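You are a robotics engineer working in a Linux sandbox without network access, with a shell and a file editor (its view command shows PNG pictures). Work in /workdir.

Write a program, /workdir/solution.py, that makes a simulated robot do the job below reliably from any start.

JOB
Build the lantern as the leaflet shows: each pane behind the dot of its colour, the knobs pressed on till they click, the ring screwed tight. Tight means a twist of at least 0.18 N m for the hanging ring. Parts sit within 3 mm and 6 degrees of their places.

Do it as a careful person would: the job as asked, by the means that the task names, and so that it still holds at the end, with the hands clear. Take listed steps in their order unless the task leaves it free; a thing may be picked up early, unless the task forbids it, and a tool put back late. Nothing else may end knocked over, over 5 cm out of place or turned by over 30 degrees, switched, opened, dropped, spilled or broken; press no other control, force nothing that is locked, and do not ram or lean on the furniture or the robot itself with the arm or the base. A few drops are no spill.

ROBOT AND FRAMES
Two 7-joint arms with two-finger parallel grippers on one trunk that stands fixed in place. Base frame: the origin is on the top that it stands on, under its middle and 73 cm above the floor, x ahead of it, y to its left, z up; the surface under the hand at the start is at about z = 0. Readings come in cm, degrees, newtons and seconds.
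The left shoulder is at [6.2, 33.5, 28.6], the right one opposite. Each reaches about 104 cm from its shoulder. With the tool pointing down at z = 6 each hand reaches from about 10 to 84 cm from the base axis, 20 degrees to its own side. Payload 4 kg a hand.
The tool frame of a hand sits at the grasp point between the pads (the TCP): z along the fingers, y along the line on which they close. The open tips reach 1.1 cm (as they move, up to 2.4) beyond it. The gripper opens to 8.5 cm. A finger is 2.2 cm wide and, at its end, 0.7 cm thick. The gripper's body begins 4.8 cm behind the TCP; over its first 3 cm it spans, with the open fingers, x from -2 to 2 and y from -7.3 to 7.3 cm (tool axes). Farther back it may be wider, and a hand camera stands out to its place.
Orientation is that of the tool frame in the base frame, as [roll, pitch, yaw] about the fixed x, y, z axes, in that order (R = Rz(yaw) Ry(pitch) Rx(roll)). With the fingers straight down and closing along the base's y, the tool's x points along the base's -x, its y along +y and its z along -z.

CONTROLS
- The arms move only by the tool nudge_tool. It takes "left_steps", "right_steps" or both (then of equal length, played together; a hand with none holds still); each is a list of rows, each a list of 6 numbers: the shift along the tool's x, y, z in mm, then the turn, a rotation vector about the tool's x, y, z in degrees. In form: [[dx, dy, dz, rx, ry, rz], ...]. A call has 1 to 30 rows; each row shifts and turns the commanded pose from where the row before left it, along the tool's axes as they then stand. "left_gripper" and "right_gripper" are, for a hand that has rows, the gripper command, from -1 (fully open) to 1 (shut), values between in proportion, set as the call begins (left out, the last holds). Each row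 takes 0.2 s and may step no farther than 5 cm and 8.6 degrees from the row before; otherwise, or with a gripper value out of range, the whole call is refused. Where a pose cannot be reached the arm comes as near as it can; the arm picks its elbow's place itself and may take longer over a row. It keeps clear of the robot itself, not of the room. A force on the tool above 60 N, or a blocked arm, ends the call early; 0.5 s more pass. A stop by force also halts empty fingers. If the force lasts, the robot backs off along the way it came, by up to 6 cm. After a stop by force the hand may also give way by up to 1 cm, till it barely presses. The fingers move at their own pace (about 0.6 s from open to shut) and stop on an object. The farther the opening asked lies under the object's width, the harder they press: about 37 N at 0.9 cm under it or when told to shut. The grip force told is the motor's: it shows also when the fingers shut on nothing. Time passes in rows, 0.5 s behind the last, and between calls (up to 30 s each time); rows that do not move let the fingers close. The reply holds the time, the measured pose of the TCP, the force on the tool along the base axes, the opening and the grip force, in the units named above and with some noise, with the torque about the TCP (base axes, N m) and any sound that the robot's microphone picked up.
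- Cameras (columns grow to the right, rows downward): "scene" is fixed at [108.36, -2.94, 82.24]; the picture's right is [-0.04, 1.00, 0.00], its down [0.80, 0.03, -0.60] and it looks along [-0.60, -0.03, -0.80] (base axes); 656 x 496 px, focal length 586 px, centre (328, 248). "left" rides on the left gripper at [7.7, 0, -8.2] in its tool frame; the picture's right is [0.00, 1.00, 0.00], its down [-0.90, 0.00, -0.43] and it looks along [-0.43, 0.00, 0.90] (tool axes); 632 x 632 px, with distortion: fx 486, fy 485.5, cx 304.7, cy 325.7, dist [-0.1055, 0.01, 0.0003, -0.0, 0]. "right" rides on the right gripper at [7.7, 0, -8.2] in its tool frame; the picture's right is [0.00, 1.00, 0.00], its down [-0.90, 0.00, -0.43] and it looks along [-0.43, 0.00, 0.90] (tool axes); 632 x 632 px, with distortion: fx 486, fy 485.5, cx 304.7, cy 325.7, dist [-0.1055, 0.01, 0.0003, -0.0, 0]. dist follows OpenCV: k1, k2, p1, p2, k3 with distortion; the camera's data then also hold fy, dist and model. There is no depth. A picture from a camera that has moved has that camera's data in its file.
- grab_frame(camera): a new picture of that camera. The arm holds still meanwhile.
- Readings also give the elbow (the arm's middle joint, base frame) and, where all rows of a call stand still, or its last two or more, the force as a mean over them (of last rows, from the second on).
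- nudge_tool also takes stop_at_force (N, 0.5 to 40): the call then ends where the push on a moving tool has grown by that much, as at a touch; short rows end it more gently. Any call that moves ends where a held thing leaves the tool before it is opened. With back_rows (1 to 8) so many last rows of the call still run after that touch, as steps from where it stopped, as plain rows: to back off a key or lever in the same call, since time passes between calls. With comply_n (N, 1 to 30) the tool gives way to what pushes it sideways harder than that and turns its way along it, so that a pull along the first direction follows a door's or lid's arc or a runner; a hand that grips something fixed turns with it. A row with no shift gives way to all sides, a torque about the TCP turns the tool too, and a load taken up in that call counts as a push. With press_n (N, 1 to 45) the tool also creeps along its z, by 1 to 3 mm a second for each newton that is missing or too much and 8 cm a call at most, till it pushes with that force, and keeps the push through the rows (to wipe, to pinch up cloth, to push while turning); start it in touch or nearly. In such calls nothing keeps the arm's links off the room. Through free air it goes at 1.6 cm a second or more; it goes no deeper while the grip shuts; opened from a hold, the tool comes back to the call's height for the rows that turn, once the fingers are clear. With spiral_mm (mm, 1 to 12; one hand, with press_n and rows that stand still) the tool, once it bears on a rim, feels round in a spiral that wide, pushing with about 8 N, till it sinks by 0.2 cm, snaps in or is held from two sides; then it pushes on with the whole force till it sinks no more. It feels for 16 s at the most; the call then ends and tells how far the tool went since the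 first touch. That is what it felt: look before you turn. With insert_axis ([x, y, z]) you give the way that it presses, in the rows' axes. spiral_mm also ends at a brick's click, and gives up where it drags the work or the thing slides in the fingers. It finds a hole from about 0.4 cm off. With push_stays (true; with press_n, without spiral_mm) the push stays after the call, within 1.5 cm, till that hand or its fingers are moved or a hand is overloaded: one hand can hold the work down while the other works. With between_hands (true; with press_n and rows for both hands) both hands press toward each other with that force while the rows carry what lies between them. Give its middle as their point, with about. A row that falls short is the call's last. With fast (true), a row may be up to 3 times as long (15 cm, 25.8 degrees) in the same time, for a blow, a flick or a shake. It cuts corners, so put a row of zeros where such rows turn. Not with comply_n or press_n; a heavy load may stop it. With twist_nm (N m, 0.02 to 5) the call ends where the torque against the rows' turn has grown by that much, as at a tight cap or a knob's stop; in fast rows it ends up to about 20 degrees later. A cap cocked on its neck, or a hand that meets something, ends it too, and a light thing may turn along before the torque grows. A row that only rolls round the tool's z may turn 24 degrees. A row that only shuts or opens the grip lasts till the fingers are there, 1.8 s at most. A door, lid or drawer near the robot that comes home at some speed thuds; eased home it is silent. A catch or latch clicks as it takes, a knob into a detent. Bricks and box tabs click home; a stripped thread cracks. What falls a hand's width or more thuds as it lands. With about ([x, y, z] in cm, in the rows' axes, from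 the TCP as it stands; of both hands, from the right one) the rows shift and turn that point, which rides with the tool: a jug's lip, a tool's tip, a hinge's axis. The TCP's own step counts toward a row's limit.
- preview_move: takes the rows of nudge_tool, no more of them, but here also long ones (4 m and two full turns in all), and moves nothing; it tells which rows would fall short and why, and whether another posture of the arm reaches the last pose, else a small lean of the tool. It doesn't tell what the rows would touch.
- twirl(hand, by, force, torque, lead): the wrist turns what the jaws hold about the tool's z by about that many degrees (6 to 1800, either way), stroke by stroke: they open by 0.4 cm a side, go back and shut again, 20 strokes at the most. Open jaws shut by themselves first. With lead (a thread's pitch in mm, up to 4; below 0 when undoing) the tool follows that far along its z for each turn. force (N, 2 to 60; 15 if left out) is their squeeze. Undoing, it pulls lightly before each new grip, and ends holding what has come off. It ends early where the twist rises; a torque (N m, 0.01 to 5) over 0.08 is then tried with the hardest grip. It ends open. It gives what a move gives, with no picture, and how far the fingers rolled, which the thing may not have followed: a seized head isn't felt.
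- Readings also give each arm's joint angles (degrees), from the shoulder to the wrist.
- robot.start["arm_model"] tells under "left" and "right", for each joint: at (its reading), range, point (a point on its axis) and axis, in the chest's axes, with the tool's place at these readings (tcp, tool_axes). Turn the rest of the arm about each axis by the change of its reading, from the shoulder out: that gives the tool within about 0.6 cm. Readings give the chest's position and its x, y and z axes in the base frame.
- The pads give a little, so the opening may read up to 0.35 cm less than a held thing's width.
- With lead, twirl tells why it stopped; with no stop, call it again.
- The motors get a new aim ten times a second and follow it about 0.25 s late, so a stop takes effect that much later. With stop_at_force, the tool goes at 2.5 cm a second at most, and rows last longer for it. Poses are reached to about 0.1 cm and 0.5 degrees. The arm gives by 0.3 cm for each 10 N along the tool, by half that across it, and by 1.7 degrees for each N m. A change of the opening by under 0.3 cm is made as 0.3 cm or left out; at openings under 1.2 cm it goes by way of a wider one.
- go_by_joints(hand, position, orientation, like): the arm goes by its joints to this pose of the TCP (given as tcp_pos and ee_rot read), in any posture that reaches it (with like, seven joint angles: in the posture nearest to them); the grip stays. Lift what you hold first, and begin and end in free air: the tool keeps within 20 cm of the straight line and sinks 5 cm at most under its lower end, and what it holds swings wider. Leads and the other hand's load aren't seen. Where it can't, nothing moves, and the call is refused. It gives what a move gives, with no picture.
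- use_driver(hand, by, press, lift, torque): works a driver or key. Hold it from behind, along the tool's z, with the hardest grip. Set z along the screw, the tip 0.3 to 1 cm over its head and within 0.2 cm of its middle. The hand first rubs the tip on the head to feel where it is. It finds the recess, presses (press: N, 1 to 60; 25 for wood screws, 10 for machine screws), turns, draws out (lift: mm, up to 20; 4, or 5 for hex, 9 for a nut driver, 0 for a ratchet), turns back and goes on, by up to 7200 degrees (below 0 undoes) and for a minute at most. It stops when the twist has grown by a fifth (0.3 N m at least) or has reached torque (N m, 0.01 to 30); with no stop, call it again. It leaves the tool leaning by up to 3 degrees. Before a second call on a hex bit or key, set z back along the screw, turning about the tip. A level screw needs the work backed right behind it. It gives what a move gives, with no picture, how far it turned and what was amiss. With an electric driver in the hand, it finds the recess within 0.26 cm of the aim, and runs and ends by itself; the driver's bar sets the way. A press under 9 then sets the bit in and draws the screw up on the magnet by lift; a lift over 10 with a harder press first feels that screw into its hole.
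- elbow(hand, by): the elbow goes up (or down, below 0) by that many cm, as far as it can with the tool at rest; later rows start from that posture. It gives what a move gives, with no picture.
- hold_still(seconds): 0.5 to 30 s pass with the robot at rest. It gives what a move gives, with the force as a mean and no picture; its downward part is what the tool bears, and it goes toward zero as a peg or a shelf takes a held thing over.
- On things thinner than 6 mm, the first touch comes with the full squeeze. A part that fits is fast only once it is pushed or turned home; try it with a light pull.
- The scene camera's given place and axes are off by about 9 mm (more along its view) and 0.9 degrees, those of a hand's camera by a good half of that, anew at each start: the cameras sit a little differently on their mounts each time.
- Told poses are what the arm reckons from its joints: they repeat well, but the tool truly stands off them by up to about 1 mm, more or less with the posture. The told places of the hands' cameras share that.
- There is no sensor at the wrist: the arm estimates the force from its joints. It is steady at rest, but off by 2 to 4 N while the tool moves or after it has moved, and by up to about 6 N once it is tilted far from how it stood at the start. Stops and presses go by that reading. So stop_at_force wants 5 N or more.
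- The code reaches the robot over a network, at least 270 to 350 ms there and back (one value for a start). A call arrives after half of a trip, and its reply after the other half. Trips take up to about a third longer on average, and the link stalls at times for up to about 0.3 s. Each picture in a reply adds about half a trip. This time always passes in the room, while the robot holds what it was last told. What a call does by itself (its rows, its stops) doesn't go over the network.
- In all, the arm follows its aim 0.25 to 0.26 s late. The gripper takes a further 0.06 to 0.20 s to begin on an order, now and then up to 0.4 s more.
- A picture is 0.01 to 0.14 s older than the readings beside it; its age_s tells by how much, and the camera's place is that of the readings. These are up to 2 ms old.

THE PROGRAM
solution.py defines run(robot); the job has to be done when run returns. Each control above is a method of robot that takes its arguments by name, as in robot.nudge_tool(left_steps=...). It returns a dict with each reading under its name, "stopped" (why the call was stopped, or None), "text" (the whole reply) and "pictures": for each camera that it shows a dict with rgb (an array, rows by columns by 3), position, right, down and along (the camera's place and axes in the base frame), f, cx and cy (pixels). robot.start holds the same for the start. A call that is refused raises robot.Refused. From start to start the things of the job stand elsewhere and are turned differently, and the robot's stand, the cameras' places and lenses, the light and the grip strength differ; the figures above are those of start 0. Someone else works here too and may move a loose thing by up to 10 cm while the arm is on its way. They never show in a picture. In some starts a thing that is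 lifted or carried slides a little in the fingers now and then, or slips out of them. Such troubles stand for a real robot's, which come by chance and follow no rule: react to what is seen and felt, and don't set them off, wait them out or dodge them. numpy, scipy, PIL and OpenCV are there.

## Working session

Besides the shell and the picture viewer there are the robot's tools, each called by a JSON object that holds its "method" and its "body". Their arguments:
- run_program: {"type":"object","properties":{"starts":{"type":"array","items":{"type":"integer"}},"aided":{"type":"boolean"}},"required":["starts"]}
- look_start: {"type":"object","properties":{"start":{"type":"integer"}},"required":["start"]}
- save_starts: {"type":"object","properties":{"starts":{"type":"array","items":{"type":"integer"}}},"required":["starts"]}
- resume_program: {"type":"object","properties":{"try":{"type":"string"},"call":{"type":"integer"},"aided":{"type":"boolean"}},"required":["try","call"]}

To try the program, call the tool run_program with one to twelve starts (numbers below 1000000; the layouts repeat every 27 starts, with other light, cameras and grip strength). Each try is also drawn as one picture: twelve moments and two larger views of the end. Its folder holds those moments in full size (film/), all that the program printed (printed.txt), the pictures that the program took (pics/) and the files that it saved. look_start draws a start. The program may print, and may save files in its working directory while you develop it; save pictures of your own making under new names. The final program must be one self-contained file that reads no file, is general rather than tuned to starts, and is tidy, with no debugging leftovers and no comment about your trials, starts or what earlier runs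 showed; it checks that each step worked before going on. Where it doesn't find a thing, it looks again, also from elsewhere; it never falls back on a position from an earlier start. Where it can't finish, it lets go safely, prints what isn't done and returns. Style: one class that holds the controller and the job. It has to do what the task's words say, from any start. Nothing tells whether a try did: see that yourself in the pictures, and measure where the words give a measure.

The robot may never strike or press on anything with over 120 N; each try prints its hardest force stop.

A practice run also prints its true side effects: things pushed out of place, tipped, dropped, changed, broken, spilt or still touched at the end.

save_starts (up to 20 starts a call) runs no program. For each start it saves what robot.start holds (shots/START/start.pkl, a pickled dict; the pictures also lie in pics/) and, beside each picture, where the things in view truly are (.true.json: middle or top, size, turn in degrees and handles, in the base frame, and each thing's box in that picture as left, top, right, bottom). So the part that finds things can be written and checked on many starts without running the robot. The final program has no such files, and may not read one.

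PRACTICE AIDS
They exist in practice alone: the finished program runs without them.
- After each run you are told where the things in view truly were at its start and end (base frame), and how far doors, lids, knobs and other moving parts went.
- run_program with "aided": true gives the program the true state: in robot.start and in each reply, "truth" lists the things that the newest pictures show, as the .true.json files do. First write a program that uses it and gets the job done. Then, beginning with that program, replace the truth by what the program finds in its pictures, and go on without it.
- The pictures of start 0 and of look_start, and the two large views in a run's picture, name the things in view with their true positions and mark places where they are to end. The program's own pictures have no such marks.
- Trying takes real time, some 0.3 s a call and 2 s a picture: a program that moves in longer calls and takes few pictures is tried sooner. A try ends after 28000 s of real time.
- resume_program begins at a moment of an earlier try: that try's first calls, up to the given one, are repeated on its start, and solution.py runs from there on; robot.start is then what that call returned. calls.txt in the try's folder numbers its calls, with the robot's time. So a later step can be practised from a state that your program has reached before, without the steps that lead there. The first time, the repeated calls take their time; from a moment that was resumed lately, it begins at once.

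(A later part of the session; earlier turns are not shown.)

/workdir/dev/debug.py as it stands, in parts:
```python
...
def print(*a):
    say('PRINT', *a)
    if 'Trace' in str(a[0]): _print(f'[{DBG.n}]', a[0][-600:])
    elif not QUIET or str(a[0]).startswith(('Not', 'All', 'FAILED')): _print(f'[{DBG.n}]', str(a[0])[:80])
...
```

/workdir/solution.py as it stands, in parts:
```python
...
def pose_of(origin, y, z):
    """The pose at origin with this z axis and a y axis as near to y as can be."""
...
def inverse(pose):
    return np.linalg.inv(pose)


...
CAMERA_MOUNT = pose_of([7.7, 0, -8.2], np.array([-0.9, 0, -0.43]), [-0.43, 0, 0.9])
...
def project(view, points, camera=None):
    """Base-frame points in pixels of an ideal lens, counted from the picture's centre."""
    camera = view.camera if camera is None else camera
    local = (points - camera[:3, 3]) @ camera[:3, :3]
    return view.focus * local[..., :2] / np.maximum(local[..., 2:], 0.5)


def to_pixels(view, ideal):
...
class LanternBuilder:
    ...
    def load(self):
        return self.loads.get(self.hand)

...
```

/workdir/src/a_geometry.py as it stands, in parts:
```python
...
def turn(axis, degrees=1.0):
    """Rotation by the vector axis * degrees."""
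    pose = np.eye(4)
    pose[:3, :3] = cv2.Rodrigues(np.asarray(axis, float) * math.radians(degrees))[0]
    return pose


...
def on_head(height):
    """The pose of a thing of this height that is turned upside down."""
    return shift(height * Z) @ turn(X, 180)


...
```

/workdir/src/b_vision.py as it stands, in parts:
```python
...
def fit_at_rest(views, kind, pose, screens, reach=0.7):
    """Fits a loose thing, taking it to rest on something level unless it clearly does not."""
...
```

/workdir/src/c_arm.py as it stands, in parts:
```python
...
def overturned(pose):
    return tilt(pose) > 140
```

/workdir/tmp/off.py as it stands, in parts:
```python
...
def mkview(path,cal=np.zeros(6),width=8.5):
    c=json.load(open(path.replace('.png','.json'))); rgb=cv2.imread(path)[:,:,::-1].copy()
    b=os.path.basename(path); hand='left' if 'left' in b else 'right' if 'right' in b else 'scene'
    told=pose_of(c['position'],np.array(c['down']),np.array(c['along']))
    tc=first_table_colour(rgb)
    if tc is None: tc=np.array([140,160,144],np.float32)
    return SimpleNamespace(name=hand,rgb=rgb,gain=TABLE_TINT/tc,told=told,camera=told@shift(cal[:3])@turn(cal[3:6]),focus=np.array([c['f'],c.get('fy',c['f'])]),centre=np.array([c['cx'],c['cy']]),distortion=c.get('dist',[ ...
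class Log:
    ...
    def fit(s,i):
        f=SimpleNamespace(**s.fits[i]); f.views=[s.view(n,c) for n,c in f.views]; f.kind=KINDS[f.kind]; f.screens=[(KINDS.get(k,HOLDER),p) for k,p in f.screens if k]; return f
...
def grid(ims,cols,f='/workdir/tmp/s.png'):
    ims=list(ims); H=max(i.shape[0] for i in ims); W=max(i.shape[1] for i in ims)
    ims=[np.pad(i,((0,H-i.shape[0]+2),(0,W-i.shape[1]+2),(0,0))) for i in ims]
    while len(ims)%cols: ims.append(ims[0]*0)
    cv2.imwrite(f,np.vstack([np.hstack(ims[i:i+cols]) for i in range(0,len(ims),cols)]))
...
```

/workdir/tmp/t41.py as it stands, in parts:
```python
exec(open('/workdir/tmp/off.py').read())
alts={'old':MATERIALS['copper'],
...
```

{"method": "run_program", "body": {"starts": [50012,50013,50014,50015,50016,50017,50018,50019,50020,50021,50022,50023]}}

```text
start 50012: the program ran to its end; ended at 1694 s after 666 calls; force stops 0; side effects: none; picture: runs/035_start50012/film.png
truly, at the start (base frame, cm): lantern frame middle [47.1, -8.1, 7.6], turned 101.0 degrees; lantern candlestick middle [49.2, 10.4, 4.6], turned 114.0 degrees; drip pan middle [58.3, 13.7, 1.4], turned 91.0 degrees; lantern candle middle [44.5, 16.4, 3.3], turned 171.0 degrees; red lantern pane middle [47.7, -34.5, 6.8], turned 90.0 degrees; yellow lantern pane middle [41.9, -41.5, 6.8], turned 90.0 degrees; green lantern pane middle [53.5, -31.5, 6.8], turned 90.0 degrees; blue lantern pane middle [47.7, -44.5, 6.8], turned 90.0 degrees; red lantern pane middle [36.1, -34.5, 6.8], turned 90.0 degrees; yellow lantern pane middle [53.5, -41.5, 6.8], turned 90.0 degrees; green lantern pane middle [41.9, -31.5, 6.8], turned 90.0 degrees; blue lantern pane middle [36.1, -44.5, 6.8], turned 90.0 degrees; lantern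 roof middle [41.2, 34.2, 5.0], turned -35.0 degrees; lantern crown middle [59.7, 29.3, 1.7], turned -75.0 degrees; smoke hood middle [56.6, 37.5, 1.1], turned 170.0 degrees; acorn knob middle [59.5, -29.0, 1.9], turned 90.0 degrees
truly, at the end (base frame, cm): lantern frame middle [47.1, -8.1, 7.6], turned 101.0 degrees; red lantern pane middle [50.5, -13.2, 7.8], turned -146.0 degrees; green lantern pane middle [42.0, -11.4, 7.8], turned 124.0 degrees; blue lantern pane middle [45.8, -14.1, 7.8], turned 169.0 degrees; yellow lantern pane middle [53.2, -9.3, 7.8], turned -102.0 degrees; green lantern pane middle [52.2, -4.6, 7.8], turned 124.0 degrees; lantern roof middle [47.1, -8.1, 18.1], turned -169.0 degrees; lantern crown middle [47.1, -8.1, 18.8], turned -15.0 degrees; smoke hood middle [47.1, -8.0, 20.8], turned -128.0 degrees; acorn knob middle [42.6, -14.8, 15.3], turned -101.0 degrees; acorn knob middle [53.8, -12.6, 15.3], turned -170.0 degrees; acorn knob middle [40.4, -3.6, 15.3], turned 146.0 degrees; acorn knob middle [51.6, -1.3, 15.3], turned 141.0 degrees; hanging ring middle [47.1, -8.1, 23.6], turned 148.0 degrees; orange t-shirt middle [17.4, -55.8, 3.7], its own corners (two of the hem, then the upper outer ends) [[24.1, -55.6, 0.8], [18.5, -56.0, 0.8], [14.1, -46.3, 0.7], [22.9, -63.5, 0.7]], the middle of its top edge [7.1, -54.7, 0.8], 21% lying open; small wash basket middle [17.0, -54.8, 3.3], turned 90.0 degrees
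All parts are fitted.

start 50013: the program ran to its end; ended at 2330 s after 841 calls; force stops 0; side effects: none; picture: runs/035_start50013/film.png
truly, at the start (base frame, cm): lantern frame middle [44.5, -2.4, 7.6], turned -32.0 degrees; lantern candlestick middle [36.9, 13.4, 4.6], turned 13.0 degrees; drip pan middle [39.6, 20.9, 1.4], turned 135.0 degrees; lantern candle middle [31.5, 21.1, 3.3], turned -13.0 degrees; red lantern pane middle [65.2, -19.0, 6.8], turned 135.0 degrees; yellow lantern pane middle [66.0, -28.0, 6.8], turned 135.0 degrees; green lantern pane middle [67.2, -12.7, 6.8], turned 135.0 degrees; blue lantern pane middle [72.3, -26.0, 6.8], turned 135.0 degrees; red lantern pane middle [57.0, -27.2, 6.8], turned 135.0 degrees; yellow lantern pane middle [74.2, -19.8, 6.8], turned 135.0 degrees; green lantern pane middle [59.0, -20.9, 6.8], turned 135.0 degrees; blue lantern pane middle [64.1, -34.2, 6.8], turned 135.0 degrees; lantern roof middle [13.8, 14.1, 5.0], turned -133.0 degrees; lantern crown middle [21.9, 26.6, 1.7], turned 108.0 degrees; smoke hood middle [29.1, 34.6, 1.4], turned -26.0 degrees; acorn knob middle [69.6, -6.7, 1.9], turned 135.0 degrees
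truly, at the end (base frame, cm): lantern frame middle [44.5, -2.4, 7.6], turned -32.0 degrees; red lantern pane middle [50.6, -3.4, 7.8], turned 80.0 degrees; yellow lantern pane middle [49.5, 1.2, 7.8], turned -55.0 degrees; green lantern pane middle [43.5, -8.5, 7.8], turned -9.0 degrees; blue lantern pane middle [48.2, -7.4, 7.8], turned 35.0 degrees; lantern roof middle [44.5, -2.4, 18.1], turned 147.0 degrees; lantern crown middle [44.5, -2.4, 18.8], turned -40.0 degrees; smoke hood middle [44.6, -2.4, 20.8], turned -172.0 degrees; acorn knob middle [42.7, 5.5, 15.3], turned -34.0 degrees; acorn knob middle [46.3, -10.3, 15.3], turned -67.0 degrees; acorn knob middle [36.6, -4.2, 15.3], turned 77.0 degrees; acorn knob middle [52.4, -0.6, 15.3], turned 106.0 degrees; hanging ring middle [44.5, -2.4, 23.6], turned -102.0 degrees
knob: something is in the way: stopped in row 6 (right hand): the held thing left the tool; the commanded pose is now the measured one
All parts are fitted.

start 50014: the program ran to its end; ended at 1837 s after 714 calls; force stops 0; side effects: none; picture: runs/035_start50014/film.png
truly, at the start (base frame, cm): lantern frame middle [48.9, 6.5, 7.6], turned 51.0 degrees; lantern candlestick middle [32.7, 11.5, 4.6], turned -127.0 degrees; drip pan middle [39.6, 20.9, 1.4], turned 135.0 degrees; lantern candle middle [27.9, 13.2, 3.3], turned -128.0 degrees; red lantern pane middle [65.2, -19.0, 6.8], turned 135.0 degrees; yellow lantern pane middle [66.0, -28.0, 6.8], turned 135.0 degrees; green lantern pane middle [67.2, -12.7, 6.8], turned 135.0 degrees; blue lantern pane middle [72.3, -26.0, 6.8], turned 135.0 degrees; red lantern pane middle [57.0, -27.2, 6.8], turned 135.0 degrees; yellow lantern pane middle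 [74.2, -19.8, 6.8], turned 135.0 degrees; green lantern pane middle [59.0, -20.9, 6.8], turned 135.0 degrees; blue lantern pane middle [64.1, -34.2, 6.8], turned 135.0 degrees; lantern roof middle [15.3, 18.7, 5.0], turned 162.0 degrees; lantern crown middle [31.7, 25.3, 1.7], turned 148.0 degrees; smoke hood middle [20.1, 40.4, 0.6], turned -136.0 degrees; acorn knob middle [69.7, -6.7, 1.9], turned 135.0 degrees
truly, at the end (base frame, cm): lantern frame middle [49.0, 6.5, 7.6], turned 52.0 degrees; yellow lantern pane middle [52.0, 1.1, 7.8], turned 29.0 degrees; green lantern pane middle [54.9, 4.8, 7.8], turned 74.0 degrees; blue lantern pane middle [54.4, 9.5, 7.8], turned -61.0 degrees; red lantern pane middle [47.3, 0.6, 7.8], turned -16.0 degrees; lantern roof middle [49.0, 6.5, 18.1], turned -129.0 degrees; lantern crown middle [49.0, 6.5, 18.8], turned -11.0 degrees; smoke hood middle [48.9, 6.5, 20.8], turned -93.0 degrees; acorn knob middle [49.9, -1.5, 15.3], turned -84.0 degrees; acorn knob middle [40.9, 5.6, 15.3], turned -170.0 degrees; acorn knob middle [48.0, 14.6, 15.3], turned 57.0 degrees; acorn knob middle [57.0, 7.4, 15.3], turned 149.0 degrees; hanging ring middle [49.0, 6.5, 23.6], turned -111.0 degrees
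ring: something is in the way: stopped in row 5 (left hand): the held thing left the tool; the commanded pose is now the measured one
All parts are fitted.

start 50015: the program ran to its end; ended at 1850 s after 711 calls; force stops 0; side effects: none; picture: runs/035_start50015/film.png
truly, at the start (base frame, cm): lantern frame middle [48.6, -1.0, 7.6], turned -19.0 degrees; lantern candlestick middle [32.8, 18.3, 4.6], turned 56.0 degrees; drip pan middle [41.5, 19.4, 1.4], turned 131.0 degrees; lantern candle middle [30.7, 9.2, 3.3], turned 131.0 degrees; red lantern pane middle [65.2, -19.0, 6.8], turned 135.0 degrees; yellow lantern pane middle [66.0, -28.0, 6.8], turned 135.0 degrees; green lantern pane middle [67.2, -12.7, 6.8], turned 135.0 degrees; blue lantern pane middle [72.3, -26.0, 6.8], turned 135.0 degrees; red lantern pane middle [57.0, -27.2, 6.8], turned 135.0 degrees; yellow lantern pane middle [74.2, -19.8, 6.8], turned 135.0 degrees; green lantern pane middle [59.0, -20.9, 6.8], turned 135.0 degrees; blue lantern pane middle [64.1, -34.2, 6.8], turned 135.0 degrees; lantern roof middle [18.5, 14.4, 5.0], turned -140.0 degrees; lantern crown middle [21.9, 40.5, 0.9], turned 95.0 degrees; smoke hood middle [27.0, 26.7, 1.4], turned 19.0 degrees; acorn knob middle [70.2, -5.3, 1.5], turned -159.0 degrees
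truly, at the end (base frame, cm): lantern frame middle [48.7, -0.9, 7.6], turned -19.0 degrees; red lantern pane middle [54.8, -0.5, 7.8], turned -87.0 degrees; green lantern pane middle [49.1, -7.1, 7.8], turned 4.0 degrees; blue lantern pane middle [53.4, -5.0, 7.8], turned -132.0 degrees; yellow lantern pane middle [52.8, 3.7, 7.8], turned 139.0 degrees; green lantern pane middle [48.3, 5.2, 7.8], turned -176.0 degrees; lantern roof middle [48.7, -0.9, 18.1], turned 160.0 degrees; lantern crown middle [48.7, -1.0, 18.8], turned 138.0 degrees; smoke hood middle [48.7, -1.0, 20.8], turned -97.0 degrees; acorn knob middle [45.1, 6.3, 15.3], turned 47.0 degrees; acorn knob middle [52.2, -8.2, 15.3], turned -53.0 degrees; acorn knob middle [41.4, -4.5, 15.3], turned 93.0 degrees; acorn knob middle [55.9, 2.6, 15.3], turned 162.0 degrees; hanging ring middle [48.7, -0.9, 23.6], turned 157.0 degrees
drip pan: something is in the way: stopped in row 7 (left hand): the held thing left the tool; the commanded pose is now the measured one
knob: it is out of reach
All parts are fitted.

start 50016: the program ran to its end; ended at 1819 s after 696 calls; force stops 0; side effects: none; picture: runs/035_start50016/film.png
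truly, at the start (base frame, cm): lantern frame middle [48.0, -5.5, 7.6], turned 4.0 degrees; lantern candlestick middle [48.8, 17.2, 4.6], turned -7.0 degrees; drip pan middle [58.7, 12.1, 1.4], turned -3.0 degrees; lantern candle middle [44.3, 9.5, 3.3], turned -73.0 degrees; red lantern pane middle [47.7, -34.5, 6.8], turned 90.0 degrees; yellow lantern pane middle [41.9, -41.5, 6.8], turned 90.0 degrees; green lantern pane middle [53.5, -31.5, 6.8], turned 90.0 degrees; blue lantern pane middle [47.7, -44.5, 6.8], turned 90.0 degrees; red lantern pane middle [36.1, -34.5, 6.8], turned 90.0 degrees; yellow lantern pane middle [53.5, -41.5, 6.8], turned 90.0 degrees; green lantern pane middle [41.9, -31.5, 6.8], turned 90.0 degrees; blue lantern pane middle [36.1, -44.5, 6.8], turned 90.0 degrees; lantern roof middle [35.0, 31.8, 4.9], turned -159.0 degrees; lantern crown middle [37.6, 18.1, 1.7], turned -64.0 degrees; smoke hood middle [53.7, 34.9, 1.4], turned -157.0 degrees; acorn knob middle [59.5, -29.0, 1.9], turned 90.0 degrees
truly, at the end (base frame, cm): lantern frame middle [48.0, -5.5, 7.6], turned 4.0 degrees; red lantern pane middle [53.6, -2.7, 7.8], turned 116.0 degrees; yellow lantern pane middle [46.0, -11.3, 7.8], turned -19.0 degrees; green lantern pane middle [50.8, -11.0, 7.8], turned -154.0 degrees; yellow lantern pane middle [50.0, 0.4, 7.8], turned -19.0 degrees; blue lantern pane middle [53.8, -7.4, 7.8], turned 71.0 degrees; lantern roof middle [48.0, -5.5, 18.1], turned -87.0 degrees; lantern crown middle [48.0, -5.5, 18.8], turned -166.0 degrees; smoke hood middle [48.1, -5.5, 20.8], turned 116.0 degrees; acorn knob middle [54.1, -10.8, 15.3], turned -19.0 degrees; acorn knob middle [41.9, -0.1, 15.3], turned 129.0 degrees; acorn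 knob middle [42.7, -11.6, 15.3], turned 71.0 degrees; acorn knob middle [53.3, 0.6, 15.3], turned 51.0 degrees; hanging ring middle [48.0, -5.5, 23.6], turned 131.0 degrees; orange t-shirt middle [17.4, -55.8, 3.7], its own corners (two of the hem, then the upper outer ends) [[24.1, -55.6, 0.8], [18.5, -56.0, 0.8], [14.1, -46.3, 0.7], [22.8, -63.5, 0.7]], the middle of its top edge [7.0, -54.7, 0.8], 21% lying open; small wash basket middle [17.0, -54.8, 3.3], turned 90.0 degrees
All parts are fitted.

start 50017: the program ran to its end; ended at 2493 s after 897 calls; force stops 0; side effects: none; picture: runs/035_start50017/film.png
truly, at the start (base frame, cm): lantern frame middle [45.5, -2.4, 7.6], turned 168.0 degrees; lantern candlestick middle [30.1, 17.5, 4.6], turned 21.0 degrees; drip pan middle [39.6, 20.9, 1.4], turned 135.0 degrees; lantern candle middle [29.6, 10.0, 3.3], turned 135.0 degrees; red lantern pane middle [65.2, -19.0, 6.8], turned 135.0 degrees; yellow lantern pane middle [66.0, -28.0, 6.8], turned 135.0 degrees; green lantern pane middle [67.2, -12.7, 6.8], turned 135.0 degrees; blue lantern pane middle [72.3, -26.0, 6.8], turned 135.0 degrees; red lantern pane middle [57.0, -27.2, 6.8], turned 135.0 degrees; yellow lantern pane middle [74.2, -19.8, 6.8], turned 135.0 degrees; green lantern pane middle [59.0, -20.9, 6.8], turned 135.0 degrees; blue lantern pane middle [64.1, -34.2, 6.8], turned 135.0 degrees; lantern roof middle [11.7, 16.8, 5.0], turned -136.0 degrees; lantern crown middle [26.7, 24.4, 1.7], turned 28.0 degrees; smoke hood middle [21.4, 29.1, 1.4], turned -150.0 degrees; acorn knob middle [69.6, -6.7, 1.9], turned 135.0 degrees
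truly, at the end (base frame, cm): lantern frame middle [45.6, -2.4, 7.6], turned 168.0 degrees; blue lantern pane middle [50.6, -6.0, 7.8], turned 56.0 degrees; red lantern pane middle [51.7, -1.4, 7.8], turned 100.0 degrees; lantern roof middle [45.6, -2.4, 18.1], turned 167.0 degrees; lantern crown middle [45.6, -2.5, 18.8], turned -163.0 degrees; smoke hood middle [45.6, -2.4, 20.8], turned 74.0 degrees; acorn knob middle [38.8, -6.8, 15.3], turned 72.0 degrees; acorn knob middle [41.2, 4.4, 15.3], turned 161.0 degrees; acorn knob middle [52.4, 1.9, 15.3], turned -147.0 degrees; acorn knob middle [50.0, -9.3, 15.3], turned -76.0 degrees; hanging ring middle [45.6, -2.4, 23.6], turned -110.0 degrees
crown: something is in the way: stopped in row 4 (left hand): the held thing left the tool; the commanded pose is now the measured one
crown: it is not where it was seen before
crown: something is in the way: stopped in row 6 (left hand): the held thing left the tool; the commanded pose is now the measured one
crown: it does not sit right
All parts are fitted.

start 50018: the program ran to its end; ended at 2794 s after 1001 calls; force stops 0; side effects: none; picture: runs/035_start50018/film.png
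truly, at the start (base frame, cm): lantern frame middle [46.5, -1.4, 7.6], turned -14.0 degrees; lantern candlestick middle [33.4, 13.1, 4.6], turned -102.0 degrees; drip pan middle [39.1, 22.7, 1.4], turned 37.0 degrees; lantern candle middle [27.5, 7.7, 3.3], turned 162.0 degrees; red lantern pane middle [64.9, -18.2, 6.8], turned 137.0 degrees; yellow lantern pane middle [66.1, -27.2, 6.8], turned 137.0 degrees; green lantern pane middle [66.6, -11.9, 6.8], turned 137.0 degrees; blue lantern pane middle [72.3, -24.9, 6.8], turned 137.0 degrees; red lantern pane middle [57.0, -26.7, 6.8], turned 137.0 degrees; yellow lantern pane middle [74.0, -18.6, 6.8], turned 137.0 degrees; green lantern pane middle [58.8, -20.4, 6.8], turned 137.0 degrees; blue lantern pane middle [64.4, -33.5, 6.8], turned 137.0 degrees; lantern roof middle [13.4, 17.6, 5.0], turned 26.0 degrees; lantern crown middle [20.6, 38.7, 0.9], turned 149.0 degrees; smoke hood middle [26.0, 30.3, 1.4], turned -126.0 degrees; acorn knob middle [68.9, -5.7, 1.9], turned 137.0 degrees
truly, at the end (base frame, cm): lantern frame middle [46.5, -1.4, 7.6], turned -14.0 degrees; red lantern pane middle [52.7, -0.6, 7.8], turned -82.0 degrees; yellow lantern pane middle [50.3, 3.5, 7.8], turned -37.0 degrees; blue lantern pane middle [51.5, -5.1, 7.8], turned -127.0 degrees; lantern roof middle [46.5, -1.4, 18.1], turned -15.0 degrees; lantern crown middle [46.5, -1.5, 18.8], turned -151.0 degrees; smoke hood middle [46.5, -1.4, 20.8], turned -56.0 degrees; acorn knob middle [42.4, 5.5, 15.3], turned 2.0 degrees; acorn knob middle [53.5, 2.7, 15.3], turned 162.0 degrees; acorn knob middle [50.6, -8.4, 15.3], turned -133.0 degrees; acorn knob middle [39.6, -5.6, 15.3], turned 109.0 degrees; hanging ring middle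 [46.5, -1.4, 23.6], turned -106.0 degrees
knob: something is in the way: stopped in row 8 (right hand): the held thing left the tool; the commanded pose is now the measured one
knob: it is not where it was seen before
ring: it is out of reach
ring: the fingers missed it
ring: it is not where it was seen before
ring: something is in the way: stopped in row 9 (right hand): the held thing left the tool; the commanded pose is now the measured one
All parts are fitted.

start 50019: the program ran to its end; ended at 1808 s after 687 calls; force stops 0; side effects: none; picture: runs/035_start50019/film.png
truly, at the start (base frame, cm): lantern frame middle [46.9, -11.4, 7.6], turned -79.0 degrees; lantern candlestick middle [49.5, 11.2, 4.6], turned 90.0 degrees; drip pan middle [57.8, 11.8, 1.4], turned 90.0 degrees; lantern candle middle [43.0, 11.2, 3.3], turned 90.0 degrees; red lantern pane middle [48.0, -34.4, 6.8], turned 92.0 degrees; yellow lantern pane middle [42.5, -41.6, 6.8], turned 92.0 degrees; green lantern pane middle [53.7, -31.2, 6.8], turned 92.0 degrees; blue lantern pane middle [48.4, -44.4, 6.8], turned 92.0 degrees; red lantern pane middle [36.4, -34.8, 6.8], turned 92.0 degrees; yellow lantern pane middle [54.1, -41.2, 6.8], turned 92.0 degrees; green lantern pane middle [42.1, -31.6, 6.8], turned 92.0 degrees; blue lantern pane middle [36.8, -44.8, 6.8], turned 92.0 degrees; lantern roof middle [43.7, 26.1, 5.0], turned -85.0 degrees; lantern crown middle [57.8, 20.5, 1.7], turned 90.0 degrees; smoke hood middle [58.0, 33.6, 1.4], turned -79.0 degrees; acorn knob middle [59.6, -28.5, 1.9], turned 92.0 degrees
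truly, at the end (base frame, cm): lantern frame middle [46.9, -11.4, 7.6], turned -79.0 degrees; red lantern pane middle [50.3, -16.5, 7.8], turned -147.0 degrees; blue lantern pane middle [45.6, -17.4, 7.8], turned 168.0 degrees; yellow lantern pane middle [52.9, -12.6, 7.8], turned -101.0 degrees; green lantern pane middle [41.7, -14.8, 7.8], turned 123.0 degrees; lantern roof middle [46.9, -11.4, 18.1], turned -170.0 degrees; lantern crown middle [46.9, -11.4, 18.8], turned 66.0 degrees; smoke hood middle [46.9, -11.4, 20.8], turned -2.0 degrees; acorn knob middle [40.2, -6.9, 15.3], turned -58.0 degrees; acorn knob middle [51.4, -4.7, 15.3], turned -110.0 degrees; acorn knob middle [42.3, -18.1, 15.3], turned -93.0 degrees; acorn knob middle [53.6, -15.9, 15.3], turned 127.0 degrees; hanging ring middle [46.9, -11.4, 23.6], turned 73.0 degrees; orange t-shirt middle [17.4, -55.8, 3.7], its own corners (two of the hem, then the upper outer ends) [[24.1, -55.6, 0.8], [18.5, -56.0, 0.8], [14.1, -46.3, 0.7], [22.9, -63.5, 0.7]], the middle of its top edge [7.1, -54.7, 0.8], 21% lying open; small wash basket middle [17.0, -54.8, 3.3], turned 90.0 degrees
knob: it is not where it was seen before
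All parts are fitted.

start 50020: the program ran to its end; ended at 2355 s after 842 calls; force stops 0; side effects: none; picture: runs/035_start50020/film.png
truly, at the start (base frame, cm): lantern frame middle [46.4, -3.0, 7.6], turned -5.0 degrees; lantern candlestick middle [41.4, 11.8, 1.9], turned 52.0 degrees; drip pan middle [39.6, 20.9, 1.4], turned 135.0 degrees; lantern candle middle [34.2, 16.8, 3.3], turned 53.0 degrees; red lantern pane middle [65.2, -19.0, 6.8], turned 135.0 degrees; yellow lantern pane middle [66.0, -28.0, 6.8], turned 135.0 degrees; green lantern pane middle [67.2, -12.7, 6.8], turned 135.0 degrees; blue lantern pane middle [72.3, -26.0, 6.8], turned 135.0 degrees; red lantern pane middle [57.0, -27.2, 6.8], turned 135.0 degrees; yellow lantern pane middle [74.2, -19.8, 6.8], turned 135.0 degrees; green lantern pane middle [59.0, -20.9, 6.8], turned 135.0 degrees; blue lantern pane middle [64.1, -34.2, 6.8], turned 135.0 degrees; lantern roof middle [20.2, 19.4, 5.0], turned 135.0 degrees; lantern crown middle [29.8, 25.4, 1.7], turned -54.0 degrees; smoke hood middle [25.7, 40.9, 1.1], turned -134.0 degrees; acorn knob middle [69.7, -6.7, 1.9], turned 135.0 degrees
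truly, at the end (base frame, cm): lantern frame middle [46.5, -3.0, 7.6], turned -6.0 degrees; red lantern pane middle [52.3, -1.2, 7.8], turned -73.0 degrees; yellow lantern pane middle [49.4, 2.5, 7.8], turned -27.0 degrees; green lantern pane middle [48.3, -8.9, 7.8], turned 18.0 degrees; yellow lantern pane middle [43.5, -8.5, 7.8], turned 152.0 degrees; blue lantern pane middle [52.0, -5.9, 7.8], turned 62.0 degrees; lantern roof middle [46.5, -3.0, 18.1], turned -6.0 degrees; lantern crown middle [46.5, -3.0, 18.8], turned 180.0 degrees; smoke hood middle [46.5, -3.0, 20.8], turned 31.0 degrees; acorn knob middle [51.6, -9.3, 15.3], turned 174.0 degrees; acorn knob middle [40.2, -8.2, 15.3], turned -122.0 degrees; acorn knob middle [41.3, 3.2, 15.3], turned 151.0 degrees; acorn knob middle [52.7, 2.1, 15.3], turned 161.0 degrees; hanging ring middle [46.5, -3.0, 23.6], turned -130.0 degrees
candlestick: it is not where it was seen before
knob: it is out of reach
knob: something is in the way: stopped in row 9 (right hand): the held thing left the tool; the commanded pose is now the measured one
All parts are fitted.

start 50021: the program ran to its end; ended at 1977 s after 749 calls; force stops 0; side effects: none; picture: runs/035_start50021/film.png
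truly, at the start (base frame, cm): lantern frame middle [45.9, -5.5, 7.6], turned -146.0 degrees; lantern candlestick middle [36.5, 13.3, 4.6], turned 96.0 degrees; drip pan middle [39.6, 20.9, 1.4], turned 135.0 degrees; lantern candle middle [30.3, 6.4, 3.3], turned -72.0 degrees; red lantern pane middle [65.2, -19.0, 6.8], turned 135.0 degrees; yellow lantern pane middle [66.0, -28.0, 6.8], turned 135.0 degrees; green lantern pane middle [67.2, -12.7, 6.8], turned 135.0 degrees; blue lantern pane middle [72.3, -26.0, 6.8], turned 135.0 degrees; red lantern pane middle [57.0, -27.2, 6.8], turned 135.0 degrees; yellow lantern pane middle [74.2, -19.8, 6.8], turned 135.0 degrees; green lantern pane middle [59.0, -20.9, 6.8], turned 135.0 degrees; blue lantern pane middle [64.1, -34.2, 6.8], turned 135.0 degrees; lantern roof middle [17.2, 21.3, 5.0], turned 137.0 degrees; lantern crown middle [31.3, 26.0, 1.7], turned -168.0 degrees; smoke hood middle [20.2, 40.2, 0.6], turned 66.0 degrees; acorn knob middle [69.7, -6.7, 1.9], turned 135.0 degrees
truly, at the end (base frame, cm): lantern frame middle [46.0, -5.5, 7.6], turned -146.0 degrees; yellow lantern pane middle [47.2, -11.5, 7.8], turned -169.0 degrees; green lantern pane middle [40.9, -2.0, 7.8], turned 56.0 degrees; blue lantern pane middle [39.9, -6.7, 7.8], turned 101.0 degrees; red lantern pane middle [49.5, -0.4, 7.8], turned -34.0 degrees; yellow lantern pane middle [44.9, 0.6, 7.8], turned -169.0 degrees; green lantern pane middle [51.1, -8.8, 7.8], turned 56.0 degrees; blue lantern pane middle [52.1, -4.3, 7.8], turned -79.0 degrees; lantern roof middle [46.0, -5.5, 18.1], turned 33.0 degrees; lantern crown middle [46.0, -5.5, 18.8], turned 56.0 degrees; smoke hood middle [46.0, -5.5, 20.8], turned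 -133.0 degrees; acorn knob middle [47.6, 2.5, 15.3], turned 37.0 degrees; acorn knob middle [38.0, -3.9, 15.3], turned -178.0 degrees; acorn knob middle [53.9, -7.1, 15.3], turned -119.0 degrees; acorn knob middle [44.4, -13.4, 15.3], turned -119.0 degrees; hanging ring middle [46.0, -5.5, 23.6], turned -39.0 degrees
ring: something is in the way: stopped in row 4 (left hand): the held thing left the tool; the commanded pose is now the measured one
All parts are fitted.

start 50022: the program ran to its end; ended at 1706 s after 647 calls; force stops 0; side effects: none; picture: runs/035_start50022/film.png
truly, at the start (base frame, cm): lantern frame middle [44.8, -2.4, 7.6], turned 146.0 degrees; lantern candlestick middle [34.2, 14.6, 4.6], turned 135.0 degrees; drip pan middle [39.6, 20.9, 1.4], turned 135.0 degrees; lantern candle middle [27.7, 12.0, 3.3], turned -154.0 degrees; red lantern pane middle [64.7, -18.5, 6.8], turned 132.0 degrees; yellow lantern pane middle [65.0, -27.6, 6.8], turned 132.0 degrees; green lantern pane middle [67.0, -12.4, 6.8], turned 132.0 degrees; blue lantern pane middle [71.4, -25.9, 6.8], turned 132.0 degrees; red lantern pane middle [56.1, -26.3, 6.8], turned 132.0 degrees; yellow lantern pane middle [73.7, -19.8, 6.8], turned 132.0 degrees; green lantern pane middle [58.4, -20.2, 6.8], turned 132.0 degrees; blue lantern pane middle [62.7, -33.7, 6.8], turned 132.0 degrees; lantern roof middle [14.9, 18.6, 5.0], turned 89.0 degrees; lantern crown middle [32.7, 25.7, 1.7], turned -24.0 degrees; smoke hood middle [23.2, 37.0, 1.2], turned 137.0 degrees; acorn knob middle [69.8, -6.5, 1.9], turned 132.0 degrees
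truly, at the end (base frame, cm): lantern frame middle [44.8, -2.4, 7.6], turned 146.0 degrees; yellow lantern pane middle [39.6, -5.8, 7.8], turned -57.0 degrees; blue lantern pane middle [48.2, -7.5, 7.8], turned 33.0 degrees; red lantern pane middle [50.8, -3.6, 7.8], turned -102.0 degrees; yellow lantern pane middle [49.9, 1.0, 7.8], turned -57.0 degrees; lantern roof middle [44.8, -2.4, 18.1], turned 55.0 degrees; lantern crown middle [44.8, -2.3, 18.8], turned -135.0 degrees; smoke hood middle [44.8, -2.4, 20.8], turned -40.0 degrees; acorn knob middle [46.3, -10.3, 15.3], turned -106.0 degrees; acorn knob middle [36.8, -3.9, 15.3], turned 74.0 degrees; acorn knob middle [43.3, 5.6, 15.3], turned 29.0 degrees; acorn knob middle [52.7, -0.9, 15.3], turned -86.0 degrees; hanging ring middle [44.8, -2.4, 23.6], turned -104.0 degrees; lantern leaflet middle [27.6, -25.3, 13.3], turned 130.0 degrees
All parts are fitted.

start 50023: the program ran to its end; ended at 2061 s after 769 calls; force stops 0; side effects: none; picture: runs/035_start50023/film.png
truly, at the start (base frame, cm): lantern frame middle [42.8, -8.8, 7.6], turned -74.0 degrees; lantern candlestick middle [49.5, 11.2, 4.6], turned 90.0 degrees; drip pan middle [58.8, 10.0, 1.4], turned 139.0 degrees; lantern candle middle [39.5, 15.3, 3.3], turned 62.0 degrees; red lantern pane middle [48.5, -34.0, 6.8], turned 87.0 degrees; yellow lantern pane middle [42.4, -40.7, 6.8], turned 87.0 degrees; green lantern pane middle [54.5, -31.3, 6.8], turned 87.0 degrees; blue lantern pane middle [48.0, -44.0, 6.8], turned 87.0 degrees; red lantern pane middle [36.9, -33.4, 6.8], turned 87.0 degrees; yellow lantern pane middle [54.0, -41.3, 6.8], turned 87.0 degrees; green lantern pane middle [42.9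, -30.7, 6.8], turned 87.0 degrees; blue lantern pane middle [36.4, -43.4, 6.8], turned 87.0 degrees; lantern roof middle [44.3, 28.5, 5.0], turned 141.0 degrees; lantern crown middle [60.1, 22.5, 1.7], turned -45.0 degrees; smoke hood middle [60.8, 39.4, 0.6], turned -19.0 degrees; acorn knob middle [60.6, -29.1, 1.9], turned 87.0 degrees
truly, at the end (base frame, cm): lantern frame middle [42.8, -8.9, 7.6], turned -74.0 degrees; red lantern pane middle [46.7, -13.7, 7.8], turned 39.0 degrees; green lantern pane middle [38.0, -12.8, 7.8], turned 129.0 degrees; blue lantern pane middle [42.2, -15.0, 7.8], turned -6.0 degrees; yellow lantern pane middle [49.0, -9.5, 7.8], turned 84.0 degrees; lantern roof middle [42.8, -8.9, 18.1], turned -75.0 degrees; lantern crown middle [42.9, -8.9, 18.8], turned -14.0 degrees; smoke hood middle [42.9, -8.9, 20.8], turned 96.0 degrees; acorn knob middle [46.8, -1.8, 15.3], turned -56.0 degrees; acorn knob middle [38.9, -15.9, 15.3], turned -130.0 degrees; acorn knob middle [35.7, -4.9, 15.3], turned 143.0 degrees; acorn knob middle [49.9, -12.8, 15.3], turned -148.0 degrees; hanging ring middle [42.8, -8.9, 23.6], turned 55.0 degrees; orange t-shirt middle [17.4, -55.8, 3.7], its own corners (two of the hem, then the upper outer ends) [[24.1, -55.6, 0.8], [18.5, -56.0, 0.8], [14.1, -46.3, 0.7], [22.8, -63.5, 0.7]], the middle of its top edge [7.0, -54.7, 0.8], 21% lying open; small wash basket middle [17.0, -54.8, 3.3], turned 90.0 degrees
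candlestick: it is not where it was seen before
drip pan: something is in the way: stopped in row 6 (left hand): the held thing left the tool; the commanded pose is now the measured one
ring: something is in the way: stopped in row 12 (left hand): the held thing left the tool; the commanded pose is now the measured one
ring: the fingers met something
ring: the fingers met something
ring: the fingers met something
All parts are fitted.
```

```bash
cd /workdir; cp solution.py tmp/final_035.py; cat > tmp/v5.py <<'E'
exec(open('/workdir/tmp/off.py').read())
# for each run: closest empty-handed views of pan, candle, crown, hood
def crop(v,pt,r,tag):
    c=to_pixels(v,project(v,pt[None]))[0]; h=int(r*v.focus[0]/np.linalg.norm(v.camera[:3,3]-pt))
    im=cv2.getRectSubPix(v.rgb[:,:,::-1].copy(),(2*h,2*h),(float(c[0]),float(c[1]))); im=cv2.resize(im,(195,195),interpolation=cv2.INTER_AREA)
    cv2.putText(im,tag,(3,12),0,.42,(0,0,255),1); return im
ims=[]
for run,(x,y) in eval(sys.argv[1]).items():
    d=glob.glob(f'runs/{sys.argv[2]}_start{run}')[0]; fs=sorted(glob.glob(d+'/pics/*.json'),key=lambda f:int(os.path.basename(f).split('_')[0]))
    near=[]
    for f in fs:
        c=json.load(open(f))
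        if 'scene' in f: continue
        t=pose_of(c['position'],np.array(c['down']),np.array(c['along']))@inverse(CAMERA_MOUNT)
        near.append((f.replace('.json','.png'),np.hypot(t[0,3]-x,t[1,3]-y),t[2,3]))
    def pick(z0,z1,k=-1):
        c=[f for f,r,z in near if r<3.3 and z0<z<z1]; return c[k] if c else None
    for nm,f,z,r in (('candle',pick(15.2,17.2),9.5,4.2),('crown',pick(22.0,23.8),19,3.6),('hood',pick(24.2,25.7),20.7,3.6),('end',near[-1][0],22,4)):
        ims.append(crop(mkview(f),np.array([x,y,z]),r,f'{run} {nm} {os.path.basename(f)[:4]}') if f else np.zeros((195,195,3),np.uint8))
grid(ims,8)
E
python3 tmp/v5.py "{50012:(47.1,-8.1),50013:(44.5,-2.4),50014:(49,6.5),50015:(48.7,-.9),50016:(48,-5.5),50017:(45.6,-2.4),50018:(46.5,-1.4),50019:(46.9,-11.4),50020:(46.5,-3),50021:(46,-5.5),50022:(44.8,-2.4),50023:(42.8,-8.9)}" 035
```

```text
(no output)
```

View /workdir/tmp/s.png

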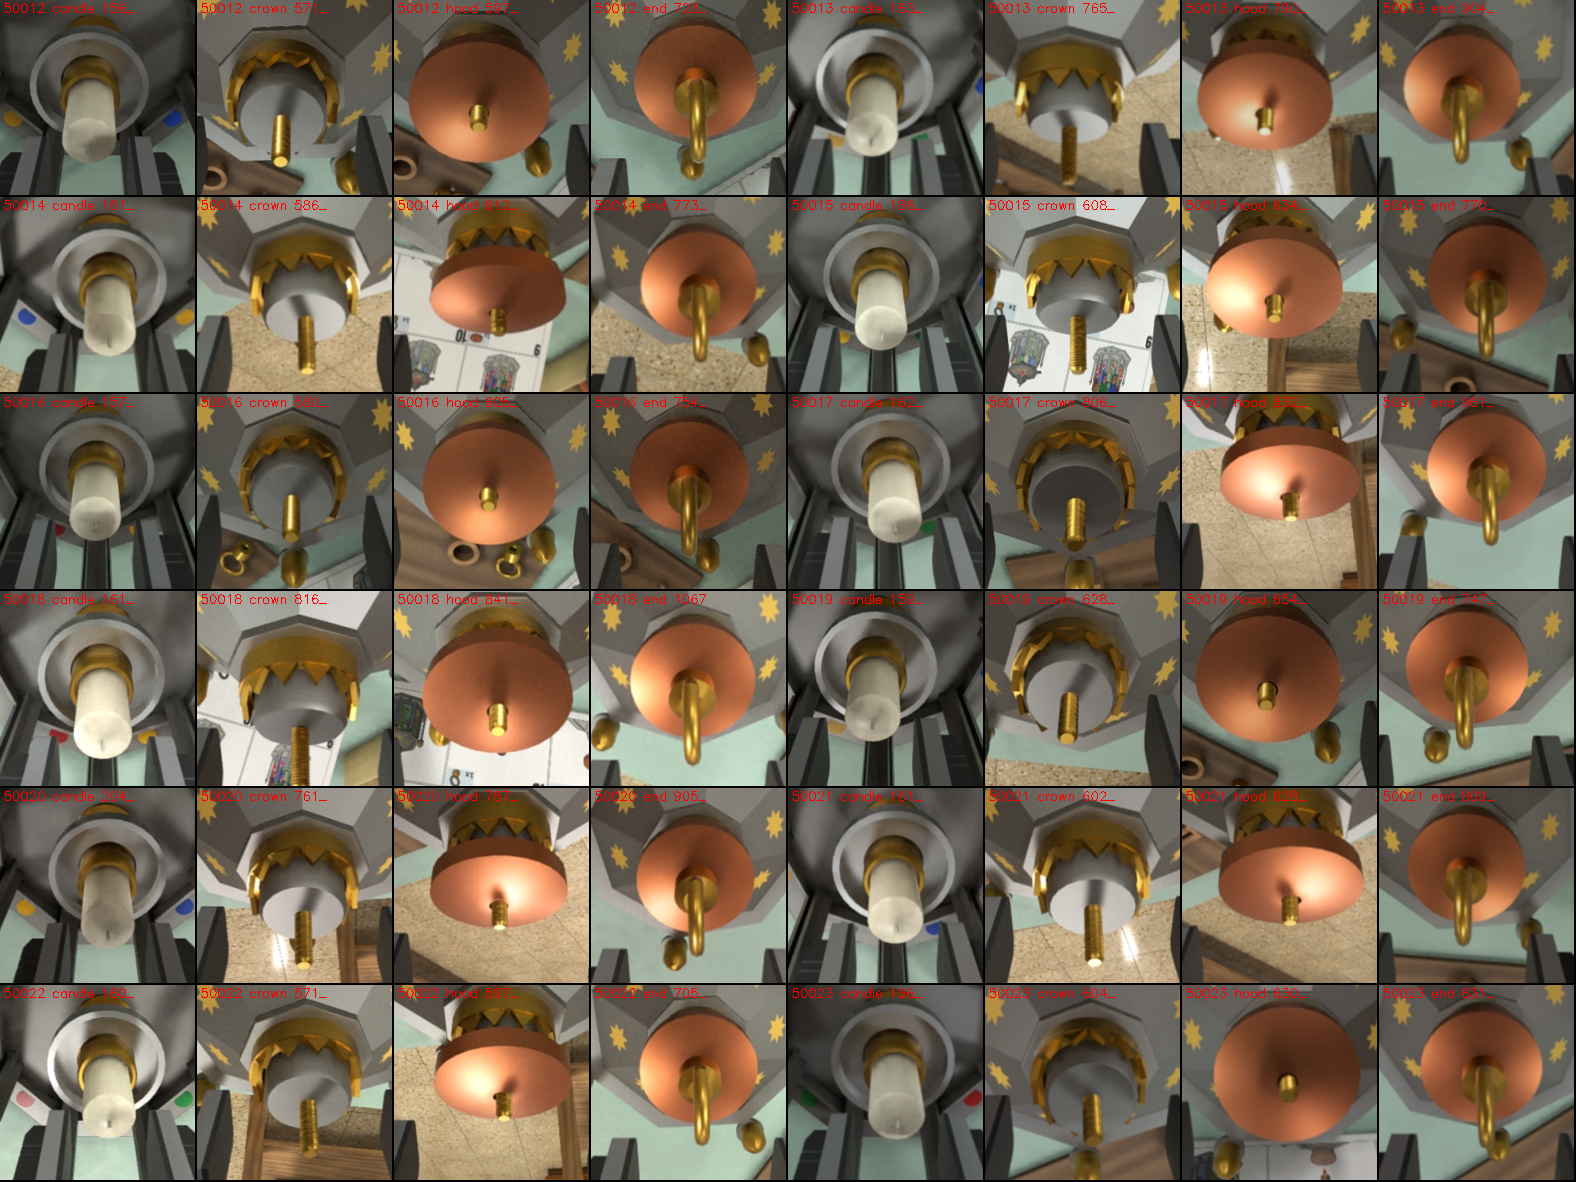

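```bash
cd /workdir; python3 - <<'E'
from PIL import Image, ImageDraw
import glob,os
def seq(r,a,b): return [f for f in sorted(glob.glob(f'runs/035_start{r}/pics/*.png'),key=lambda f:int(os.path.basename(f).split('_')[0])) if a<=int(os.path.basename(f).split('_')[0])<=b]
fs=seq(50017,600,806)[-16:]+seq(50023,631,760)[:16]
W=Image.new('RGB',(8*200,4*200))
for i,n in enumerate(fs):
    im=Image.open(n).convert('RGB').crop((126,170,506,550)).resize((200,200),Image.LANCZOS)
    ImageDraw.Draw(im).text((5,5),n[14:19]+' '+os.path.basename(n),fill=(255,0,0))
    W.paste(im,(200*(i%8),200*(i//8)))
W.save('tmp/s.png')
E
```

```text
(no output)
```

View /workdir/tmp/s.png

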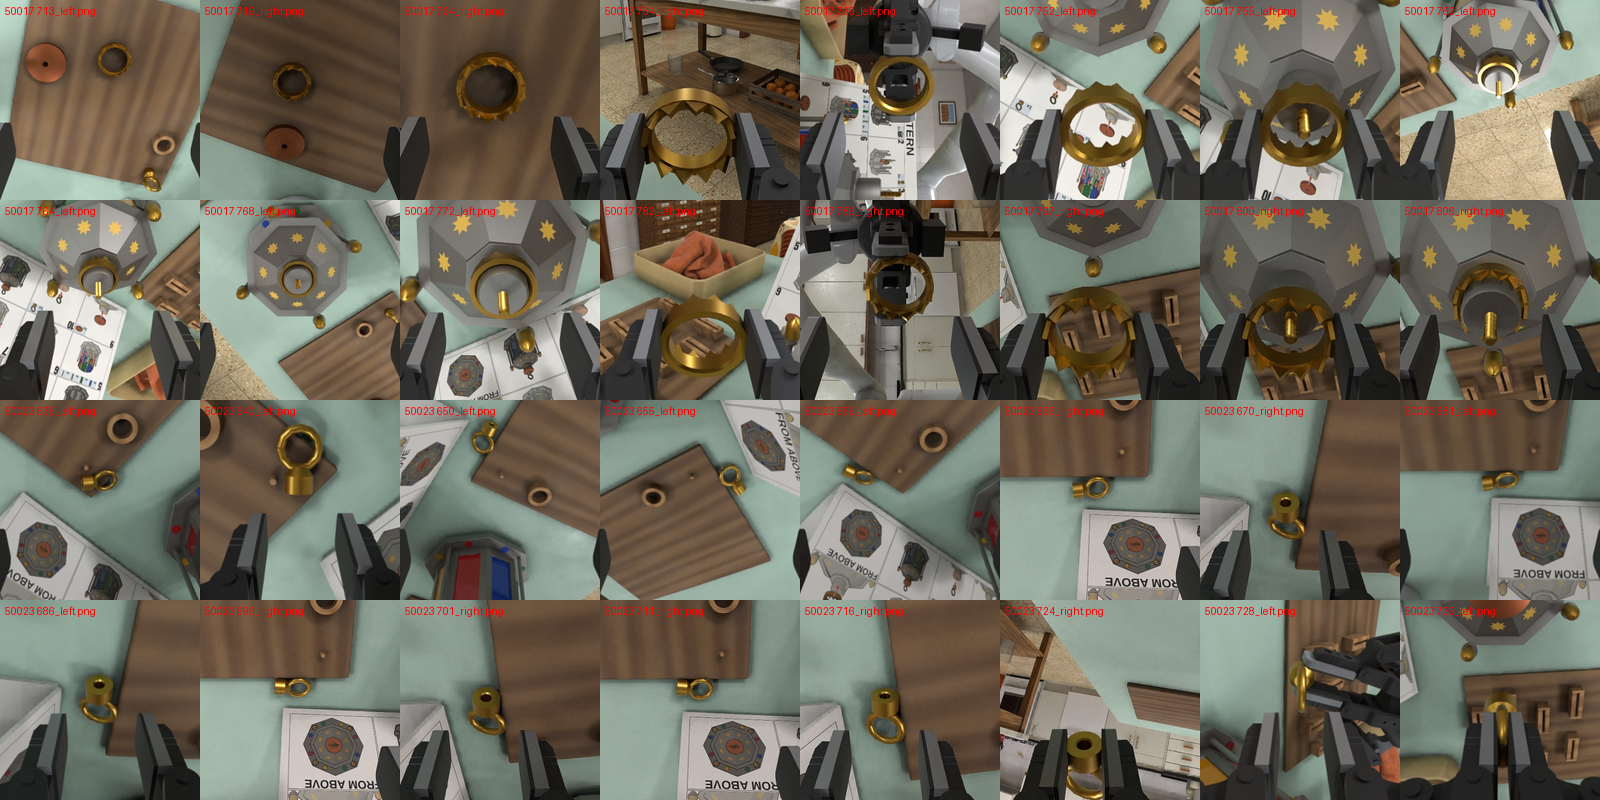

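```bash
cd /workdir; cat > tmp/t45.py <<'E'
exec(open('/workdir/tmp/off.py').read())
FL={'drip pan':on_head(1.1),'crown':on_head(1.2)}
for run in sorted(glob.glob('runs/02[6-9]*')+glob.glob('runs/03[0-4]*')):
    try: L=Log(run[5:])
    except Exception: continue
    if not L.pics or len(L.pics)!=len(L.d['views']): continue
    seen={}
    for i,f in enumerate(L.fits):
        if f['kind'] in FL and f['slack'][0]==1 and len(f['views'])>1:
            key=f['kind'],tuple(v[0] for v in f['views'])
            if key not in seen or f['q']>L.fits[seen[key]]['q']: seen[key]=i
    out=[]
    for key,i in seen.items():
        f=L.fit(i)
        if f.q<0.45: continue
        a=fit_at_rest(f.views,f.kind,f.out,f.screens); b=max((fit_at_rest(f.views,f.kind,f.out@FL[key[0]]@turn(Z,y),f.screens) for y in ((0,15) if key[0]=='crown' else (0,))),key=lambda x:x[1])
        out.append(f"{key[0][-3:]}{len(f.views)}{'F' if overturned(f.out) else 'U'} {a[1]:.2f}/{b[1]:.2f}")
    if out: print(run[5:].replace('start',''),' '.join(out).replace('0.','.'),flush=True)
E
timeout 570 python3 tmp/t45.py
```

```text
026_123 pan15U .97/.78 own15U .89/.89 pan2U .97/.70 own2U .84/.85
026_124 pan17U .64/.62 own17U .60/.65 pan2U .93/.69 own2U .84/.69
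026_125 pan17U .48/.48 own17U .49/.53 pan17U .55/.55 pan2U .97/.69 own2U .85/.74
026_126 pan16U .83/.71 own16U .83/.85 pan2U .97/.69 own2U .84/.71
026_127 pan15U .95/.75 own15U .88/.88 pan2U .97/.70 own2U .86/.85
026_128 pan16U .88/.74 own16U .93/.92 pan2U .97/.70 own2U .83/.73
026_129 pan17U .98/.80 own17U .92/.91 pan2U .95/.68 own2U .80/.70
026_130 pan17U .80/.67 own17U .92/.92 pan2U .97/.69
026_131 pan15U .90/.72 own15U .82/.84 pan2U .97/.69 own2U .79/.81
026_132 pan16U .77/.67 own16U .85/.89 pan2U .96/.69 own2U .79/.62 own2U .82/.63 own2U .71/.59
026_133 pan15U .97/.78 own15U .89/.90 pan2U .98/.69 own2U .83/.85
026_148 pan17U .82/.66 own17U .87/.87 pan2U .95/.69 own2U .82/.70 own3U .91/.92 own2U .86/.73
032_1001 pan15U .97/.78 own15U .83/.84 pan2U .97/.70 own2U .79/.70
032_1014 pan15U .99/.80 own15U .91/.90 pan2U .98/.70 own2U .91/.86 own3U .91/.84 own2U .90/.88
032_1030 pan15U .83/.69 own15U .92/.93 pan2U .97/.69 own2U .88/.84
032_1040 pan16U .92/.77 own16U .86/.86 pan2U .96/.68 own2U .84/.66
032_1063 pan17U .94/.80 own17U .91/.89 pan2U .97/.69 own2U .81/.72
032_1064 pan17U .87/.73 own17U .86/.88 pan2U .95/.69 pan3U .98/.76 pan2U .97/.68 own2U .79/.62
032_1066 pan17U .93/.76 own17U .88/.85 pan2U .94/.68 own2U .81/.73
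032_1069 pan17U .97/.81 own17U .91/.90 pan2U .95/.69 own2U .82/.71
032_1070 pan16U .92/.74 own16U .81/.83 pan2U .87/.63 own2U .81/.67
032_1073 pan16U .97/.81 own16U .92/.91 pan2U .97/.69 own2U .85/.74
032_1079 pan16U .95/.81 own16U .93/.91 pan2U .97/.69 own2U .85/.85
032_130 pan17U .94/.73 own17U .92/.90 pan2U .96/.68 own2U .86/.65
034_1001 pan15U .97/.76 own15U .84/.84 pan2U .97/.68 pan3F .97/.79 pan2F .85/.71 own2U .77/.73 own3F .96/.91 own2F .89/.66
034_1014 pan15U .98/.79 own15U .92/.92 pan2U .95/.68 pan3F .97/.85 pan2F .88/.71 own2U .82/.82 own3F .97/.92 own2F .93/.71
034_1030 pan15U .77/.66 own15U .93/.94 pan2U .94/.66 pan3F .98/.87 pan2F .87/.70 own2U .86/.80 own3F .97/.90 own2F .89/.55
034_1063 pan17U .92/.81 own17U .93/.92 pan2U .96/.69 pan3F .97/.82 pan2F .89/.72 own2U .80/.68 own3F .96/.91 own2F .90/.66
034_1064 pan17U .90/.77 own17U .89/.90 pan2U .94/.68 pan3F .97/.82 pan2F .95/.71 own2U .80/.61 own3F .97/.92 own2F .95/.87
034_1070 pan16U .91/.75 own16U .79/.81 pan2U .95/.66 pan3F .98/.81 pan2F .90/.71 own2U .81/.65 own3F .97/.92 own2F .94/.68
```

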